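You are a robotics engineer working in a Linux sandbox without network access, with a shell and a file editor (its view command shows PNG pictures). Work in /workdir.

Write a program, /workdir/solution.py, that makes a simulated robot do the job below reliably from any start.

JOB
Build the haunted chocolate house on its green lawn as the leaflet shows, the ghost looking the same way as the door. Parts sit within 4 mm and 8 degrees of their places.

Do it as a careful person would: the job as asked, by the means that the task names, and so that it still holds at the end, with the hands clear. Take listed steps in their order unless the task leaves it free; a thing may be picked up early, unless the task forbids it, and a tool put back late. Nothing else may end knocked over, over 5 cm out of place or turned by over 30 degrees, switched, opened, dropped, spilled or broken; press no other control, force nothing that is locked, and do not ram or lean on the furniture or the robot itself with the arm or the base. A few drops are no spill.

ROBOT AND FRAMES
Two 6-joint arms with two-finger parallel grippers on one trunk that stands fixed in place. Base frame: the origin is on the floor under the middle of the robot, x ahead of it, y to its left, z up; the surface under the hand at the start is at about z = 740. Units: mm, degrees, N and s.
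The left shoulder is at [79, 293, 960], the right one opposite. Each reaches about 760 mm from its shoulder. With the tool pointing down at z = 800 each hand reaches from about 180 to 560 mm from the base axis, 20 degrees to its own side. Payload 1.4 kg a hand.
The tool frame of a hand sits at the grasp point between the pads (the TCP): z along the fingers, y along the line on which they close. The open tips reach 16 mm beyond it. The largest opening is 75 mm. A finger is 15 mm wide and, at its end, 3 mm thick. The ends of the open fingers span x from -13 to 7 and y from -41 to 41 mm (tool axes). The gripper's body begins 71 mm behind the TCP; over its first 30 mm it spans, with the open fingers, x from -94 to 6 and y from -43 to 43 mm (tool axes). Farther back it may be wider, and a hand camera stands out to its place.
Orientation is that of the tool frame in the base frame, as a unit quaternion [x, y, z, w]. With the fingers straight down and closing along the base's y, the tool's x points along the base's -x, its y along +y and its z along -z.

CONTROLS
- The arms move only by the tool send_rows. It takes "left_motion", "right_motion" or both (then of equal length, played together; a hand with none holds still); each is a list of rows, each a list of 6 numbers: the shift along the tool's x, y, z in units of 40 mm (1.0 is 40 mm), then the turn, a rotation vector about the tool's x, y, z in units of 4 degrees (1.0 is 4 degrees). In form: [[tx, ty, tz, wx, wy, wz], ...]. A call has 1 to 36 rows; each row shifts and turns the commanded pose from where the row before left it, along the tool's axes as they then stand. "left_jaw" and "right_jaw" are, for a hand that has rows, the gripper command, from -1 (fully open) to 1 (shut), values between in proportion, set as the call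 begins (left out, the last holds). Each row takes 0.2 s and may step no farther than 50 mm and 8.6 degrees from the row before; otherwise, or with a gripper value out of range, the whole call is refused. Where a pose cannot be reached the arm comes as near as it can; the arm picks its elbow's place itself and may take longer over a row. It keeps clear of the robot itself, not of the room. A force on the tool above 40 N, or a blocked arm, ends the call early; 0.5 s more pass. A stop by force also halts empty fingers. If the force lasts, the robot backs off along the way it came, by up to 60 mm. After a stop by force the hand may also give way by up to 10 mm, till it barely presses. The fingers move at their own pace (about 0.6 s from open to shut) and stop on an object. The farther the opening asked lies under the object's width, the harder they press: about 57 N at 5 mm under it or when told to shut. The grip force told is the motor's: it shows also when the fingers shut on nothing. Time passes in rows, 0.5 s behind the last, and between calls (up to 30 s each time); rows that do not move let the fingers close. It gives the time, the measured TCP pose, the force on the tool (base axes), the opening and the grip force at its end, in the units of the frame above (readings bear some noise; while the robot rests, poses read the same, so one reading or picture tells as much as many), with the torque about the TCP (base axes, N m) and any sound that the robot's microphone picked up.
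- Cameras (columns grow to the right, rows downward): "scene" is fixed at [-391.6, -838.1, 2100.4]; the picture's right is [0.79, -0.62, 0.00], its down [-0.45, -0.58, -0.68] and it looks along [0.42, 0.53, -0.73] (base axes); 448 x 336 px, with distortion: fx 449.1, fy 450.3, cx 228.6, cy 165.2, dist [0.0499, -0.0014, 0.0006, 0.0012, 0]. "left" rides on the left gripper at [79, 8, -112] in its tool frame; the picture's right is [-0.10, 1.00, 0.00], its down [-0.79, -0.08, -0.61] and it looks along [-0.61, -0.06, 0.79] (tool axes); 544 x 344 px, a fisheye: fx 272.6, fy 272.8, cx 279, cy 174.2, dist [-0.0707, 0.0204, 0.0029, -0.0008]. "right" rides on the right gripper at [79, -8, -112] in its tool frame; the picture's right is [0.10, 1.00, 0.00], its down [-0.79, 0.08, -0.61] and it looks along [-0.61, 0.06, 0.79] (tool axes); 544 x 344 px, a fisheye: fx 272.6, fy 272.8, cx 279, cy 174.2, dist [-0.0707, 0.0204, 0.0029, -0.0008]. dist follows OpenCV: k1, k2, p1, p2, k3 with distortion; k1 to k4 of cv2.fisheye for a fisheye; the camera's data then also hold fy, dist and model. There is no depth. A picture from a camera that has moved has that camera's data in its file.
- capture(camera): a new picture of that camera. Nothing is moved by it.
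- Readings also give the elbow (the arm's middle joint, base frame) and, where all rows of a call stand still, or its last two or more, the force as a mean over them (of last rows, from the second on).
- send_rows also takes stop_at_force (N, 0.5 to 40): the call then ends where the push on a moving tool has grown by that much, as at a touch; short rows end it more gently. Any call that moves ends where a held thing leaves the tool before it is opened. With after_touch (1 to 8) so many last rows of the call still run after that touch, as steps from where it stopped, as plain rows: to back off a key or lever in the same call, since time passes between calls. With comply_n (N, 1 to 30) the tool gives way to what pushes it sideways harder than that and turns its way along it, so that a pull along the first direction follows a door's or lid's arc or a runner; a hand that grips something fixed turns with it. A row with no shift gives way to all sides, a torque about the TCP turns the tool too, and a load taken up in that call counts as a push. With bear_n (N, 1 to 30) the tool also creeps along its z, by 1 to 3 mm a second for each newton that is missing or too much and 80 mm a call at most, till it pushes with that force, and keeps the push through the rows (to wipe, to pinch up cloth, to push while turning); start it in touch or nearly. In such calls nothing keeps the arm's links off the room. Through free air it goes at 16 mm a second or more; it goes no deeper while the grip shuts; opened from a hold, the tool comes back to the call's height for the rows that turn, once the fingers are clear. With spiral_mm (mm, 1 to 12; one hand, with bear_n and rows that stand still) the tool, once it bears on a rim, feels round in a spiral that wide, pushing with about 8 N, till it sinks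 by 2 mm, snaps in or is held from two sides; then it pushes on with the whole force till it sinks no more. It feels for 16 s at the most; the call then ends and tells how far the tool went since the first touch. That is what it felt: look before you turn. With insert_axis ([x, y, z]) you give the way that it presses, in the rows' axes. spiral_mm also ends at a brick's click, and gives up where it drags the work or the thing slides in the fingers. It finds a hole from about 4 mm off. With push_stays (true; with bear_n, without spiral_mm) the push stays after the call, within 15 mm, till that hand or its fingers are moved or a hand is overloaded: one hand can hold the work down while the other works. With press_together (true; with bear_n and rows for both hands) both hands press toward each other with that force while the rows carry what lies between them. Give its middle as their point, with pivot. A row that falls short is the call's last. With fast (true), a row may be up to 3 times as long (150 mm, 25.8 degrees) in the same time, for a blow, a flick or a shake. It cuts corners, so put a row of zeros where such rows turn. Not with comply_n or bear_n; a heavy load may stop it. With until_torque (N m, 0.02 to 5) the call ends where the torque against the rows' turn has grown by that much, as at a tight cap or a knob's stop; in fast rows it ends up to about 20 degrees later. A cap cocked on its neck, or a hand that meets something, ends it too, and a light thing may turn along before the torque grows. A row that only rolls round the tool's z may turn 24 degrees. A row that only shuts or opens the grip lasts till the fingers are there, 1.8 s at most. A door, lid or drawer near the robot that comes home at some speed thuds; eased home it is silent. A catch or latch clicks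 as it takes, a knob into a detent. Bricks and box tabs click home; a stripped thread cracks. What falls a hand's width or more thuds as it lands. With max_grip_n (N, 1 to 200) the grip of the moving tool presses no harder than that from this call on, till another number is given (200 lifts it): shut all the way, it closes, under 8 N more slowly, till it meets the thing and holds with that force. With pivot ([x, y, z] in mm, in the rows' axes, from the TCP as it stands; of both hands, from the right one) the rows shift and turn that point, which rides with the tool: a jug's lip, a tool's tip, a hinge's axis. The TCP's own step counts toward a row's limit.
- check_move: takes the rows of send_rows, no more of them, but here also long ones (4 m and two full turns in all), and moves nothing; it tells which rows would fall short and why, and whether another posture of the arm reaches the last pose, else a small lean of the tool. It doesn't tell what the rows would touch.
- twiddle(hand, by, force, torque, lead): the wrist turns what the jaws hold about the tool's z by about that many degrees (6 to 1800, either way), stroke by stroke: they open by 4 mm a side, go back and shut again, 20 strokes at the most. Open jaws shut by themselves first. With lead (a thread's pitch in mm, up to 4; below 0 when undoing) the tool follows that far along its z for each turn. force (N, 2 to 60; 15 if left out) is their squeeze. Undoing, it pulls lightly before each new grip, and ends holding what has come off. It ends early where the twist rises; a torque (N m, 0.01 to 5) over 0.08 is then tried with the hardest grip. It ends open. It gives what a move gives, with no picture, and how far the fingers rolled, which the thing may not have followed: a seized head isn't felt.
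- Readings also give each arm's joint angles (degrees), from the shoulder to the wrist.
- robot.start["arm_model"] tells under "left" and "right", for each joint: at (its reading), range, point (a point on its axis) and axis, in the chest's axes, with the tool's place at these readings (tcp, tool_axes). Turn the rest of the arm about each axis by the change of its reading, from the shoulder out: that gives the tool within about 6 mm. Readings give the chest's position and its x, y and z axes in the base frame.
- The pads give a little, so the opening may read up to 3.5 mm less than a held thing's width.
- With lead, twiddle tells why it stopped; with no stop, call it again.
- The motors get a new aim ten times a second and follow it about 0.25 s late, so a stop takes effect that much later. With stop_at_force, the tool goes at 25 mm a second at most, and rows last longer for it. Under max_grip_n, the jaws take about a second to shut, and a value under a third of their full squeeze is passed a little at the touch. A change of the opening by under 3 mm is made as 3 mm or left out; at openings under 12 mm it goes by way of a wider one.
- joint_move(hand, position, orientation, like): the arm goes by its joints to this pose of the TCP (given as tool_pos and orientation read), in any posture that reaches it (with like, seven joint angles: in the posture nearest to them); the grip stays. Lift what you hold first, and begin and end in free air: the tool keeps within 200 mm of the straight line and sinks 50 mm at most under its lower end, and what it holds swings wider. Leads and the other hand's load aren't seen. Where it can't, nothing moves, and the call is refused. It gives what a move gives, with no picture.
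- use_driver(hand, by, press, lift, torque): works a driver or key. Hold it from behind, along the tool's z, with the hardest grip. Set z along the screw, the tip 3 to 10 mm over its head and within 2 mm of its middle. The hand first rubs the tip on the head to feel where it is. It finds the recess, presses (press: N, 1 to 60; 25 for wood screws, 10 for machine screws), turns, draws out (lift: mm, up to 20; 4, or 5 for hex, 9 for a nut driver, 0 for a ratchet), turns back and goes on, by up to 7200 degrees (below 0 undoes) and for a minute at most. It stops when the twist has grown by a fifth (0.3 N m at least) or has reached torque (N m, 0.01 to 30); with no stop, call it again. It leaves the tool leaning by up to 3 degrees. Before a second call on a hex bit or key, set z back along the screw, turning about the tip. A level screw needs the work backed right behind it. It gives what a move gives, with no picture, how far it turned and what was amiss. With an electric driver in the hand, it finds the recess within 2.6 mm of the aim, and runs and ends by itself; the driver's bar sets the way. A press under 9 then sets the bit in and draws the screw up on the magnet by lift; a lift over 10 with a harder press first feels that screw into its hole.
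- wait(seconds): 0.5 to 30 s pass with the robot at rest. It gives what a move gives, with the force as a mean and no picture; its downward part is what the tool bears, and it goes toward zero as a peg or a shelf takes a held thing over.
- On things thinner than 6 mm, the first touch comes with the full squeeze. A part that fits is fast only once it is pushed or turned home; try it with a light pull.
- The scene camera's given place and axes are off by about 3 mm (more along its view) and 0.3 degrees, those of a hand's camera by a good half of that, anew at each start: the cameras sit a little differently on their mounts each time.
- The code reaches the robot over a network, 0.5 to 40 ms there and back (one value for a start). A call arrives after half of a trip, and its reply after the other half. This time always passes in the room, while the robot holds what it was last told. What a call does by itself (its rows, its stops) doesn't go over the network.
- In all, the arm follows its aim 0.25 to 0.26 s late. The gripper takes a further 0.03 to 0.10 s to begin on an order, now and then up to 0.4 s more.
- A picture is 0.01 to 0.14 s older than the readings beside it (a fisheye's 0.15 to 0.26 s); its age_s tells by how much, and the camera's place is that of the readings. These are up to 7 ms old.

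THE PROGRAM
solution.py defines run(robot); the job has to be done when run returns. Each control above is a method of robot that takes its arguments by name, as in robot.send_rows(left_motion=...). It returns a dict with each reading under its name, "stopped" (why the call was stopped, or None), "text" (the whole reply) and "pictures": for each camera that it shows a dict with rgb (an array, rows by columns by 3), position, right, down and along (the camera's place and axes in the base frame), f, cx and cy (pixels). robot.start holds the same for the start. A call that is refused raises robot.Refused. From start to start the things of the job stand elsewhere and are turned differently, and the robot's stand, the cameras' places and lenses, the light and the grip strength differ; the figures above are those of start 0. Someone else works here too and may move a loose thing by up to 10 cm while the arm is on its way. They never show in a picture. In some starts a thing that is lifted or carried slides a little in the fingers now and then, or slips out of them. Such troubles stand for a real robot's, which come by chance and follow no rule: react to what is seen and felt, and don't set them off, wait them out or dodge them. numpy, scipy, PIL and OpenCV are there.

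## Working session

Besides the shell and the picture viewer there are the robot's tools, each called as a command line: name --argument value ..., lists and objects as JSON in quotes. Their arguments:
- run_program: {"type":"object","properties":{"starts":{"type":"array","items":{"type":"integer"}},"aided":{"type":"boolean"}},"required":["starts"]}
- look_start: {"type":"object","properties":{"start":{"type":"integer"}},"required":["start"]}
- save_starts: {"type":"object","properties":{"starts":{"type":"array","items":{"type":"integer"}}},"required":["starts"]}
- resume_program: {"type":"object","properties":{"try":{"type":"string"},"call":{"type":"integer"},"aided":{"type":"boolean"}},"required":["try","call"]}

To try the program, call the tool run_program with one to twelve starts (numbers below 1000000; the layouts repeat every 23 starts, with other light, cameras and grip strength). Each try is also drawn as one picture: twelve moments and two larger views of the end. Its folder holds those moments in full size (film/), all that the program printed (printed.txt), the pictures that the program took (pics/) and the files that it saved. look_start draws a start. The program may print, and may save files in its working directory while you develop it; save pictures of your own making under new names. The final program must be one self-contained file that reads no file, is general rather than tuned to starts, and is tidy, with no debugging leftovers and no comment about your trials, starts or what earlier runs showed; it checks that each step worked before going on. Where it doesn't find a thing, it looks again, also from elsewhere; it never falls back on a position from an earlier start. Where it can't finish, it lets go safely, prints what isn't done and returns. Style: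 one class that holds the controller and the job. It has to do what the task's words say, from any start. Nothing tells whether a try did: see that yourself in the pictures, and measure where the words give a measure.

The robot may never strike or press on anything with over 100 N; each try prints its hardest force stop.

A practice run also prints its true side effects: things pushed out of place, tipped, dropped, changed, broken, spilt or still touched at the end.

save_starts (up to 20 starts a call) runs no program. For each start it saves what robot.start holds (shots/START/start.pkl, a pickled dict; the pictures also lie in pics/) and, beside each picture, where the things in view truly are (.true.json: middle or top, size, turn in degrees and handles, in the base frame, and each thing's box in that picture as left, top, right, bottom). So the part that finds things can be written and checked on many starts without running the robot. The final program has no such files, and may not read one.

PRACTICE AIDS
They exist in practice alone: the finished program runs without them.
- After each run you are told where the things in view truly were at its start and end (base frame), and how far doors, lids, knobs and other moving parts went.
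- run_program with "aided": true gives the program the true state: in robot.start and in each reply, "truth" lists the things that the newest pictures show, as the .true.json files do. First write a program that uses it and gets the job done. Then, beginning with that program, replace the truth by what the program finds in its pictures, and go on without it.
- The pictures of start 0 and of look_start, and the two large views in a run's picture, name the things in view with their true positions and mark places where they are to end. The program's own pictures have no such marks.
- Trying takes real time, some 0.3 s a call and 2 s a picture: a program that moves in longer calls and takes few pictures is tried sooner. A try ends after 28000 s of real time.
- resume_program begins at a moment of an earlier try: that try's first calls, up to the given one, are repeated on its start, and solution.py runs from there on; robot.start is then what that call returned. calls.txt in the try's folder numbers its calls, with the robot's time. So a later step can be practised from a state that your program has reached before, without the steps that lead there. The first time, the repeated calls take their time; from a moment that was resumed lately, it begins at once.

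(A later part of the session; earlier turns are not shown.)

```bash
cd /workdir && ls && wc src/*.py && cat build.sh && cat src/p1.py
```

```text
a.py
asp.py
asp2.py
base.py
build.sh
cal.pkl
cal1.py
cal2.py
cal3.py
cam.py
cam2.py
carve.py
col.py
col2.py
colours.pkl
colplot.py
cw19.pkl
e1.py
e2.py
e3.py
e4.py
e5.py
ed.py
ev.sh
evo.py
face.py
fake.py
fc.py
fs.py
geofit.py
geofit2.py
ih.py
ii.py
in2.py
inn.py
ins.py
kin.py
lawnfit.pkl
lg.sh
lk.py
log.pkl
mk.sh
mo.py
montage.py
mv.py
obs.pkl
old
pics
pt.py
pt2.py
pt3.py
pt4.py
pt5.py
pt6.py
pt7.py
ptall.sh
reach.py
res.sh
rp.py
runs
shots
slip.py
solution.py
src
st.py
st1.py
start0
sup.py
sv.py
t1.py
t10.py
t11.py
t12.py
t2.py
t3.py
t4.py
t5.py
t6.py
t7.py
t8.py
t9.py
top.py
tr.py
truth.py
tt.py
v
vt.py
why.py
x1.py
x2.py
x3.py
   219    982   9270 src/dev.py
   490   3184  24694 src/p1.py
   672   4689  39314 src/p2.py
   493   3422  30194 src/p3.py
   539   3142  28713 src/p4.py
  2413  15419 132185 total
#!/bin/bash
# ./build.sh [dev]
cd /workdir; cat src/p1.py src/p2.py src/p3.py src/p4.py > solution.py
if [ -n "$1" ]; then cat src/dev.py >> solution.py; fi
if [ -n "$2" ]; then cat $2 >> solution.py; fi
"""Builds the haunted chocolate house on its lawn.

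The hand cameras match outlines of the parts' models to their pictures. One Kalman filter
keeps the places of all things together with the errors of both arms, so that a held part
and its hole are known relative to each other. Units: mm, degrees, N.
"""
import functools
import itertools
from types import SimpleNamespace as Record

import cv2
import numpy as np
from scipy import ndimage
from scipy.interpolate import BPoly
from scipy.spatial import ConvexHull
from scipy.spatial.transform import Rotation

# ---------------------------------------------------------------- poses

X, Y, Z = range(3)
TABLE, OPEN = 740.0, 75.0
DOWN = np.diag([-1.0, 1.0, -1.0, 1.0])


def turn(axis, degrees):
    angle = np.radians(degrees)
    pose = np.tile(np.eye(4), np.shape(angle) + (1, 1))
    i, j = (axis + 1) % 3, (axis + 2) % 3
    pose[..., i, i] = pose[..., j, j] = np.cos(angle)
    pose[..., j, i] = np.sin(angle)
    pose[..., i, j] = -np.sin(angle)
    return pose


def shift(x=0.0, y=0.0, z=0.0):
    pose = np.eye(4)
    pose[:3, 3] = x, y, z
    return pose


def as_pose(step):
    """The pose made by a shift and a rotation vector (six numbers)."""
    pose = shift(*step[:3])
    pose[:3, :3] = Rotation.from_rotvec(step[3:], degrees=True).as_matrix()
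    return pose


def as_step(pose):
    return np.r_[pose[:3, 3], Rotation.from_matrix(pose[:3, :3]).as_rotvec(degrees=True)]


def between(start, end):
    """The end pose in the start pose's frame."""
    return np.linalg.inv(start) @ end


def apply(pose, points):
    return points @ np.swapaxes(pose[..., :3, :3], -1, -2) + pose[..., None, :3, 3]


def adjoint(pose):
    """Carries a small step from a pose's own frame into the frame that it is given in."""
    matrix = np.zeros((6, 6))
    matrix[:3, :3] = matrix[3:, 3:] = pose[:3, :3]
    matrix[:3, 3:] = np.radians(np.cross(pose[:3, 3], pose[:3, :3].T).T)
    return matrix


def length(vectors):
    return np.linalg.norm(vectors, axis=-1)


def unit(vectors):
    return vectors / (length(vectors)[..., None] + 1e-12)


# ---------------------------------------------------------------- arms

SIDE = {'left': 1.0, 'right': -1.0}
OTHER = {'left': 'right', 'right': 'left'}
LOWER = np.array([-148.0, -88.0, 24.0, -88.0, 2.0, -118.0])
UPPER = np.array([173.0, 118.0, 175.0, 88.0, 178.0, 118.0])
JOINT_AXES = (Z, Y, Y, Y, X, Z)
UPPER_ARM, FOREARM, WRIST = 264.0, (245.0, 60.0), 74.0
WRIST_TO_TOOL = shift(-44.0, 0.0, -166.3) @ DOWN
CAMERA_PLACE = np.array([79.0, 7.7, -112.4])


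def joint_signs(hand):
    return np.array([-SIDE[hand], 1, 1, 1, SIDE[hand], SIDE[hand]])


def arm_frames(hand, joints):
    """The frames of the six joints and of the tool."""
    angles = (np.asarray(joints) - [0, 0, 90, 90, 90, 0]) * joint_signs(hand)
    links = (shift(60, 300 * SIDE[hand], 960), shift(20), shift(z=UPPER_ARM),
             shift(FOREARM[0], 0, FOREARM[1]), shift(z=-WRIST), np.eye(4))
    frames = [np.eye(4)]
    for k, (link, axis) in enumerate(zip(links, JOINT_AXES)):
        frames.append(frames[-1] @ link @ turn(axis, angles[..., k]))
    return frames[1:] + [frames[-1] @ WRIST_TO_TOOL]


def arm_joints(hand, tool):
    """The joint angles for tool poses, elbow up; NaN beyond reach."""
    side = SIDE[hand]
    wrist = tool @ np.linalg.inv(WRIST_TO_TOOL)
    x, y, z = np.moveaxis(wrist[..., :3, 3] - [60, 300 * side, 960], -1, 0)
    heading = np.degrees(np.arctan2(y, x))
    local = turn(Z, -heading) @ wrist
    swing = np.degrees(np.arcsin(np.clip(-local[..., 1, 2], -1, 1)))
    pitch = np.arctan2(local[..., 0, 2], local[..., 2, 2])
    roll = np.degrees(np.arctan2(local[..., 1, 0], local[..., 1, 1]))
    out, up = np.hypot(x, y) - 20 + WRIST * np.sin(pitch), z + WRIST * np.cos(pitch)
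    a, b, c = UPPER_ARM, np.hypot(*FOREARM), np.hypot(out, up)
    with np.errstate(invalid='ignore'):
        shoulder = np.degrees(np.arctan2(out, up) - np.arccos((a * a + c * c - b * b) / (2 * a * c)))
        elbow = np.degrees(np.arccos((c * c - a * a - b * b) / (2 * a * b)) + np.arctan2(*FOREARM[::-1]))
    return np.stack([-side * heading, shoulder, elbow, np.degrees(pitch) - shoulder - elbow + 180,
                     90 + side * swing, side * roll], -1)


def joint_room(joints):
    """Degrees left to the nearest joint limit; negative beyond reach.

    A stretched arm bends its wrist less far, and the wrist has to stay in front of the shoulder's upright axis.
    """
    upper, fore, hand = np.moveaxis(np.radians(np.cumsum(joints[..., 1:4], -1)), -1, 0)
    out = 20 + UPPER_ARM * np.sin(upper) + FOREARM[0] * np.sin(fore) - FOREARM[1] * np.cos(fore) + WRIST * np.sin(hand)
    room = np.minimum(74 + 0.21 * joints[..., 2] - joints[..., 3], (out - 40) / 4)
    return np.nan_to_num(np.minimum(np.minimum(joints - LOWER, UPPER - joints).min(-1), room), nan=-99.0)


# ---------------------------------------------------------------- pictures

# A shade is a brightness, red over green and blue over green, as logarithms less the table's.
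# Each colour runs from its shade in the dark to its shade in the light, with a spread about that line.
COLOURS = {
    'table': ((-0.70, 0.04, -0.03), (0.08, -0.01, 0.01), (0.12, 0.025, 0.04)),
    'wood': ((-1.05, 0.14, -0.15), (-0.15, 0.05, 0.04), (0.15, 0.03, 0.06)),
    'green': ((-1.25, -0.70, -0.20), (-0.40, -0.60, 0.02), (0.17, 0.075, 0.06)),
    'moss': ((-1.90, -0.65, -0.25), (-1.20, -0.72, -0.20), (0.25, 0.14, 0.14)),
    'hole': ((-1.65, -0.62, -0.16), (-0.55, -0.16, 0.27), (0.42, 0.10, 0.09)),
    'grey': ((-1.40, 0.05, -0.04), (-0.10, -0.21, 0.33), (0.36, 0.045, 0.055)),
    'brown': ((-1.90, 0.30, -0.25), (-0.70, 0.06, 0.20), (0.22, 0.07, 0.13)),
    'yellow': ((-1.60, 0.18, -1.00), (-0.55, 0.06, -1.05), (0.20, 0.06, 0.24)),
    'orange': ((-1.30, 0.56, -1.05), (-0.18, 0.36, -0.22), (0.18, 0.05, 0.15)),
    'purple': ((-0.92, 0.23, 0.88), (-0.22, 0.02, 0.70), (0.20, 0.06, 0.16)),
    'cream': ((-0.55, -0.01, 0.03), (0.32, -0.14, 0.23), (0.14, 0.025, 0.035)),
    'paper': ((-0.15, -0.15, 0.27), (0.35, -0.17, 0.30), (0.12, 0.025, 0.035)),
    'black': ((-1.70, -0.08, 0.18), (-0.85, -0.16, 0.31), (0.20, 0.045, 0.08)),
}
COLOUR = {name: index for index, name in enumerate(COLOURS)}
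DARK, LIGHT, BLUR = np.array(list(COLOURS.values()), np.float32).transpose(1, 0, 2)
COLOUR_VOLUME = BLUR.prod(1) * (1 + length((LIGHT - DARK) / BLUR) / 2.5)
TO_SHADES = np.array([[1 / 3, 1, 0], [1 / 3, -1, -1], [1 / 3, 0, 1]], np.float32)
# What the lawn's green light, or the hand's shadow, may add to a shade.
TINTS = np.array([(0, 0, 0), (0, -0.22, -0.03), (0, -0.44, -0.06), (-0.55, 0, 0)], np.float32)
CONTRAST = np.array([0.25, 0.07, 0.10], np.float32)


def shades(rgb):
    return np.log(rgb + 6.0) @ TO_SHADES


def likeness(shade, colour):
    """From 1 for a colour's own shades down to 0 far from them."""
    offset, run = (shade - DARK[colour]) / BLUR[colour], (LIGHT[colour] - DARK[colour]) / BLUR[colour]
    share = (np.einsum('...k,...k', offset, run) / (run * run).sum(-1)).clip(0, 1)
    offset = offset - share[..., None] * run
    return 1 / (1 + np.einsum('...k,...k', offset, offset) / 12)


def bend(lens, angle):
    k, square = lens['dist'], angle * angle
    return 1 + square * (k[0] + square * (k[1] + square * (k[2] + square * k[3])))


def to_pixels(lens, points):
    radius = np.hypot(points[..., 0], points[..., 1]) + 1e-9
    angle = np.minimum(np.arctan2(radius, points[..., 2]), 1.6)
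    scale = (angle * bend(lens, angle) / radius)[..., None]
    return points[..., :2] * scale * (lens['f'], lens['fy']) + (lens['cx'], lens['cy'])


def to_rays(lens, pixels):
    flat = (pixels - (lens['cx'], lens['cy'])) / (lens['f'], lens['fy'])
    angle = radius = length(flat)
    for _ in range(4):
        angle = radius / bend(lens, angle)
< truncated lines 343-385 >
... k]]:
                edges.append(corners[np.delete(hull.simplices[i], k)])
                faces.append((face[i], face[hull.neighbors[i, k]]))
                owners.append(index)
    corners = np.vstack([corners for corners, _ in bodies])
    middle = (corners.min(0) + corners.max(0)) / 2
    planes, edges, faces = np.array(planes), np.array(edges), np.array(faces)
    across = length(np.abs(edges[:, 1] - edges[:, 0]) - [0, 8, 0]) < 0.01
    centred = np.c_[planes[:, :3], planes @ np.r_[middle, 1]].astype(np.float32)
    return Record(walls=np.split(centred, firsts[1:])[:len(bodies)], half=(corners.max(0) - middle).astype(np.float32),
                  planes=planes, firsts=firsts, edges=edges, faces=faces, owners=np.array(owners),
                  sharp=across & (planes[faces, :3].prod(1).sum(1) < 0.85), thin=np.ptp(corners, axis=0).argmin(),
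                  colours=np.array([COLOUR[colour] for _, colour in pieces]), bodies=len(bodies), pieces=pieces,
                  corners=corners, middle=middle, radius=length(corners - middle).max())


def slot(x, y, size_x, size_y, top):
    return box((x - size_x / 2, x + size_x / 2), (y - size_y / 2, y + size_y / 2), (top - 0.1, top + 0.02)), 'hole'


def socket(x, y, radius):
    return lathe([(radius, 15.9), (radius, 16.02)], x, y), 'hole'


def window(x, sill, top):
    return plate([(9.2, sill)] + arc(9.2, top - 9), -4.9, 4.9, x), 'yellow'


def gripper_bodies(gap, grow=0.0):
    """The gripper's body and its fingers in the tool frame, the two tips last, grown on their outer sides."""
    sections = ((-68, -95, 10, 24), (-49, -95, 9, 19), (-38, -62, 9, 14), (-15, -36, 8, 6), (16 + grow, -8, 7, 3))
    bodies = [box((-95, 6 + 4 * grow), (-43 - grow, 43 + grow), (-106, -70 + 3 * grow))]
    for pair, side in itertools.product(zip(sections, sections[1:]), (-1, 1)):
        bodies.append(np.vstack([box((back, front + grow), side * (gap / 2 + np.array([0, thick + grow])), [z])
                                 for z, back, front, thick in pair]))
    return bodies


def dark(bodies):
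    return model(*[(body, 'black') for body in bodies])


@functools.lru_cache(maxsize=None)
def gripper(gap):
    return dark(gripper_bodies(gap, 2.0))


def tab(half_width, colour='brown'):
    return plate([(half_width, 0), (half_width, 10)]), colour


def peg(radius, colour, height=10.0):
    return lathe([(radius, 0), (radius, height)]), colour


def roof_slope(side):
    outline = [(0, 58.7), (0, 65.5), (68, 3.7), (64.6, 0)]
    return np.array([(side * x, y, z) for x, z in outline for y in (-56, 56)], float), 'purple'


TOWER_WINDOWS = 61, 95
GABLE = (plate([(55, 9.5), (55, 68), (0, 118)]), 'brown'), tab(40)
MODELS = {
    'lawn': model(
        (box((-140, 140), (-100, 100), (0, 6)), 'grey'), (box((-125, 125), (-85, 85), (6, 15.98)), 'moss'),
        marks=[(box((-125, 125), (-85, 85), (15.9, 16)), 'green'),
               slot(-25, 63, 81, 9, 16), slot(-25, -19, 81, 9, 16), slot(-76, 22, 9, 53, 16), slot(26, 22, 9, 53, 16),
               slot(-96, -60, 27, 9, 16), slot(-54, -60, 27, 9, 16),
               socket(88, -48, 14.5), socket(28, -56, 11.5), socket(80, 32, 20.5)]),
    'block': model((box((-65, 65), (-115, 115), (0, 18)), 'wood')),
    'leaflet': model((np.vstack([plate([(210, 0)], -96.5, -94), plate([(210, 265)], 94, 96.5)]), 'paper')),
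    'side wall': model((plate([(36, 9.5), (36, 64)]), 'brown'), tab(26),
                       marks=[window(-16, 25, 52), window(16, 25, 52)]),
    'moon gable': model(*GABLE, marks=[(plate(arc(20, 64, range(-90, 91, 18)), -4.6, 4.6), 'cream')]),
    'door gable': model(*GABLE, marks=[window(-35.5, 31, 56), window(35.5, 31, 56), window(0, 69, 92),
                                       (plate([(14, 11)] + arc(14, 38), -6.6, -4), 'orange')]),
    'tombstone': model((plate([(15, 9.5)] + arc(15, 29)), 'grey'), tab(13, 'grey')),
    'roof': model(roof_slope(-1), roof_slope(1), (box((-9.6, 9.6), (-9.6, 9.6), (59, 91.8)), 'brown')),
    'tower': model((lathe([(19.9, 0), (19.9, 118)]), 'brown')),
    'spire': model((lathe([(22.8, 9), (22.8, 19), (1.6, 64.5)]), 'purple'), peg(13.5, 'purple', 9)),
    'ghost': model((lathe([(16.8, 9.5), (15, 20)]), 'cream'),
                   (lathe([(15, 20)] + arc(13.6, 43, height=15)), 'cream'), peg(14, 'cream')),
    'pumpkin': model((lathe([(12.5, 10), (17.4, 14), (19.6, 20), (19.6, 26), (16.6, 33.8), (9.5, 38.5)]), 'orange'),
                     peg(10.8, 'orange'), (lathe([(2.9, 38), (2.7, 45.6)], sides=8), 'moss')),
    'fingertips': dark([tip - [0.7, 0, 1.5] for tip in gripper_bodies(OPEN)[-2:]]),
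}


@functools.lru_cache(maxsize=None)
def surface(kind, count=200):
    """Points spread over a thing's surface, with their outward normals and their colours."""
    shape, hulls = MODELS[kind], [ConvexHull(corners) for corners, _ in MODELS[kind].pieces[:MODELS[kind].bodies]]
    triangles = np.vstack([hull.points[hull.simplices] for hull in hulls])
    areas = np.cumsum(length(np.cross(triangles[:, 1] - triangles[:, 0], triangles[:, 2] - triangles[:, 0])))
    chosen = np.searchsorted(areas, (np.arange(count) + 0.5) / count * areas[-1])
    points = (np.random.default_rng(0).dirichlet((1, 1, 1), count)[..., None] * triangles[chosen]).sum(1)
    normals = np.vstack([hull.equations[:, :3] for hull in hulls])[chosen]
    colours = np.repeat(shape.colours[:shape.bodies], [len(hull.simplices) for hull in hulls])[chosen]
    covers = np.maximum.reduceat((points + 0.3 * normals) @ shape.planes[:, :3].T + shape.planes[:, 3], shape.firsts, 1) < 0
    colours = np.where(covers.any(1), shape.colours[covers.argmax(1)], colours)
    colours[(kind == 'tower') & (np.abs(points[:, 2:] - TOWER_WINDOWS).min(1) < 8)] = COLOUR['yellow']
    bare = ~covers[:, :shape.bodies].any(1)
    return points[bare].astype(np.float32), normals[bare].astype(np.float32), colours[bare]


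def first_hits(shape, pose, rays):
    """How far rays from the origin run till they meet a model at a pose, and the piece that they meet."""
    depth, piece = np.full(len(rays), np.inf), np.zeros(len(rays), int)
    middle = apply(pose, shape.middle)[0]
    near = np.flatnonzero(length(middle - np.maximum(rays @ middle, 0)[:, None] * rays) < shape.radius + 1)
    if len(near):
        normals = shape.planes[:, :3] @ pose[:3, :3].T
        rate = rays[near] @ normals.T + 1e-12
        reach = (normals @ pose[:3, 3] - shape.planes[:, 3]) / rate
        enter = np.maximum.reduceat(np.where(rate < 0, reach, 0.0), shape.firsts, axis=1)
        leave = np.minimum.reduceat(np.where(rate > 0, reach, np.inf), shape.firsts, axis=1)
        enter[enter >= leave] = np.inf
        depth[near], piece[near] = enter.min(1), enter.argmin(1)
    return depth, piece


def contour(shape, pose, lens, spacing=4.0):
    """Points on the outlines of a model's pieces and on a plate's corners, with their pixels and outward normals."""
    eye = np.linalg.inv(pose)[:, 3]
    sight = unit(eye[:3] - shape.edges.mean(1))
    slant = (shape.planes[shape.faces, :3] * sight[:, None]).sum(-1)
    crease = shape.sharp & (slant > 0.08).all(1)
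    glancing = ((np.abs(shape.planes[shape.faces, Y]) > 0.999) & (slant > 0.01) & (slant < 0.14)).any(1)
    glancing |= (shape.owners >= shape.bodies) & (np.abs(sight[:, shape.thin]) < 0.25)
    shown = np.flatnonzero(((slant.prod(1) < 0) | crease) & ~glancing)
    ends = to_pixels(lens, apply(pose, shape.edges[shown]))
    counts = np.minimum(length(ends[:, 1] - ends[:, 0]) / spacing * np.where(shape.sharp[shown], 2, 1), 60)
    counts = np.diff(np.floor(np.r_[0.5, 0.5 + np.cumsum(counts)])).astype(int)
    edge = np.repeat(shown, counts)
    share = (np.arange(len(edge)) - np.repeat(np.cumsum(counts) - counts, counts) + 0.5) / np.repeat(counts, counts)
    share = np.where(shape.sharp[edge], 0.12 + 0.76 * share, share)
    along = shape.edges[edge, 1] - shape.edges[edge, 0]
    points = shape.edges[edge, 0] + share[:, None] * along
    outward = unit(shape.planes[shape.faces[edge], :3].sum(1))
    pixels, ahead, outside = to_pixels(lens, apply(pose, np.stack([points, points + 0.05 * unit(along),
                                                                   points + 0.05 * outward])))
    normals = unit(ahead - pixels)[:, ::-1] * [1, -1]
    normals *= np.where(((outside - pixels) * normals).sum(1) < 0, -1, 1)[:, None]
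    return points, pixels, normals, shape.owners[edge], crease[edge]


def pixel_rates(lens, pose, points):
    """How the points' pixels move with a small step of their frame: points by 2 by 6."""
    moved = np.stack([pose @ as_pose(step) for step in 0.02 * np.eye(6)])
    return (to_pixels(lens, apply(moved, points)) - to_pixels(lens, apply(pose, points))).transpose(1, 2, 0) / 0.02


def find_edges(view, pixels, normals, inner, outer, reach):
    """Searches along the normals for the step from the inner to the outer colour (-1: any other).

    Returns how far out it lies and how well it shows, from 0 to 1.
    """
    offsets = np.arange(-reach - 2, reach + 2.1, 0.5)
    line = pixels[:, None] + offsets[:, None] * normals[:, None]
    across = (normals[:, ::-1] * [1, -1])[:, None]
    rgb = sum(sample(view.rgb, line + side * across) for side in (-1, 0, 1)) / 3
    shade = shades(rgb) - view.table
    inside, outside = shade[:, :-8], shade[:, 8:]
    step = (shade[:, 2:-6] - shade[:, 6:-2]) / CONTRAST
    fits_inside, fits_outside = (np.max([likeness(side - tint, colour[:, None]) for tint in TINTS], 0)
                                 for side, colour in ((inside, inner), (outside, outer)))
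    fits_outside = np.where(outer[:, None] >= 0, fits_outside ** 2, 1 - 0.8 * likeness(outside, inner[:, None]) ** 3)
    strength = np.maximum((step * unit((inside - outside) / CONTRAST)).sum(-1), 0)
    peak = np.zeros(strength.shape, bool)
    peak[:, 1:-1] = (strength[:, 1:-1] >= strength[:, :-2]) & (strength[:, 1:-1] > strength[:, 2:])
    quality = peak * fits_inside ** 2 * fits_outside * strength ** 2 / (strength ** 2 + 1.0)
    best = (quality * np.exp(-0.4 * (offsets[4:-4] / reach) ** 2)).argmax(1)
    rows = np.arange(len(best))
    window = rgb[rows[:, None], best[:, None] + np.arange(9)]
    direction = (step[rows, best] / CONTRAST) @ TO_SHADES.T / (window.mean(1) + 6)
    slope = np.maximum(-np.diff((window * direction[:, None]).sum(-1)), 0) ** 2 + 1e-12
    return offsets[best + 4] + slope @ np.arange(-1.75, 2, 0.5) / slope.sum(1), quality[rows, best]


# ---------------------------------------------------------------- clearances

def skin(corners, spacing):
    """Points all over a convex body, on its edges first."""
    shape = dark([corners])
    points = [np.linspace(a, b, int(2 * length(b - a) / spacing) + 2) for a, b in shape.edges]
    for a, b, c in corners[ConvexHull(corners).simplices]:
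        count = int(2 * max(length(b - a), length(c - a)) / spacing) + 1
        points.append(a + np.array([(i, j) for i in range(count) for j in range(count - i)]) @ [b - a, c - a] / count)
    points = np.vstack(points)
    return np.vstack([corners, points[np.unique(points // spacing, axis=0, return_index=True)[1]]])


def hand_balls():
    """Balls that cover the shut hand: middle, radius, and which way each goes as the fingers open."""
    balls = [(-44, 0, z, 30, 0) for z in (-120, -150, -180)] + [(x, 0, -126, 12, 0) for x in (0, 20, 40, 60)]
    balls += [(*corner, 11, 0) for corner in box((77, 93), (-13, 13), (-130, -115))]
    for index, body in enumerate(gripper_bodies(0.0)):
        side = np.sign(body[:, 1].mean()) if index else 0
        balls += [(*point, 0, side) for point in skin(body, 7 if body[:, 2].max() > 0 else 12)]
    return np.array(balls)


HAND = hand_balls()
HAND_BACK = HAND[HAND[:, 3] > 0]
SKINS = {kind: np.vstack([skin(corners, 10) for corners, _ in shape.pieces[:shape.bodies]])
         for kind, shape in MODELS.items() if kind != 'leaflet'}
# The robot's slab, its mast and the feet of its arms.
ROBOT_TRUNK = dark([box((-80, 165), (-440, 440), (795, 868)), box((-80, -12), (-35, 35), (868, 1400)),
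                    *(lathe([(52, 868), (52, 1020)], 60, y, 8) for y in (-300, 300))])
LEAFLET_SPACE = dark([np.vstack([plate([(250, 0)], -100, 130), plate([(250, 270)], 92, 130)])])
UNSEEN_SPACE = dark([box((150, 900), (-700, 800), (TABLE, 875))])
# From the table's near edge: the drop before it, and the back corners, which hold other people's things.
DROP = dark([box((-400, 0), (-700, 800), (TABLE - 200, TABLE + 200))])
BACK_CORNERS = dark([box((495, 800), (-800, -385), (TABLE, 835)), box((500, 800), (560, 900), (TABLE, 905))])
# The upper arm, the forearm, the wrist and the back of the hand, by the numbers of their frames.
LINKS = {1: dark([box((-50, 50), (-55, 55), (-40, 300))]), 2: dark([box((-45, 290), (-50, 50), (-45, 105))]),
         3: dark([box((-45, 80), (-45, 45), (-120, 40))]),
         6: dark([box((-78, -10), (-34, 34), (-215, -100)), box((-10, 105), (-26, 26), (-145, -105))])}
GRIPPER_BODY = dark(gripper_bodies(0.0)[:1])
UNSEEN_LEAFLET = dark([box((640, 1000), (-700, 800), (TABLE, 1010))])
WORK_AREA = (150, 800), (-470, 640)
FAR, NO_LOAD = 70.0, np.zeros((0, 3))


def distances(obstacles, points):
    """How far points lie from the nearest obstacle (a model with its pose), up to FAR."""
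    columns = np.ascontiguousarray(points.reshape(-1, 3).T, np.float32)
    nearest = np.full(columns.shape[1], FAR, np.float32)
    low, high = columns.min(1), columns.max(1)
    for shape, pose in obstacles:
        middle = apply(pose, shape.middle)[0]
        if length(middle - middle.clip(low, high)) < shape.radius + FAR:
            local = pose[:3, :3].T.astype(np.float32) @ (columns - middle[:, None].astype(np.float32))
            near = np.flatnonzero((np.abs(local) < shape.half[:, None] + FAR).all(0))
            local = local[:, near]
            for planes in shape.walls:
                nearest[near] = np.minimum(nearest[near], (planes[:, :3] @ local + planes[:, 3:]).max(0))
    return nearest.reshape(points.shape[:-1])


def grown(obstacles, margin):
    """Obstacles that count as so much larger on all sides."""
    return [(Record(**dict(vars(shape), walls=[planes - np.float32([0, 0, 0, margin]) for planes in shape.walls])), pose)
            for shape, pose in obstacles]


def hand_room(tools, gap, obstacles, load=NO_LOAD, floor=True):
    """The room that the table and the obstacles leave about a hand and its load at each of these poses."""
    points = apply(tools, np.vstack([HAND[:, :3] + HAND[:, 4:] * [0, gap / 2, 0], load]))
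    room = np.minimum(distances(obstacles, points), points[..., 2] - TABLE * floor)
    return (room - np.r_[HAND[:, 3], np.zeros(len(load))]).min(-1)


def rim(shape):
    """Points about 15 mm apart round a model's foot."""
    x, y, _ = shape.corners.max(0)
    corners = np.array([(x, y, 0), (-x, y, 0), (-x, -y, 0), (x, -y, 0), (x, y, 0)])
    return np.vstack([np.linspace(a, b, int(length(b - a) / 15) + 2)[1:] for a, b in zip(corners, corners[1:])])
```

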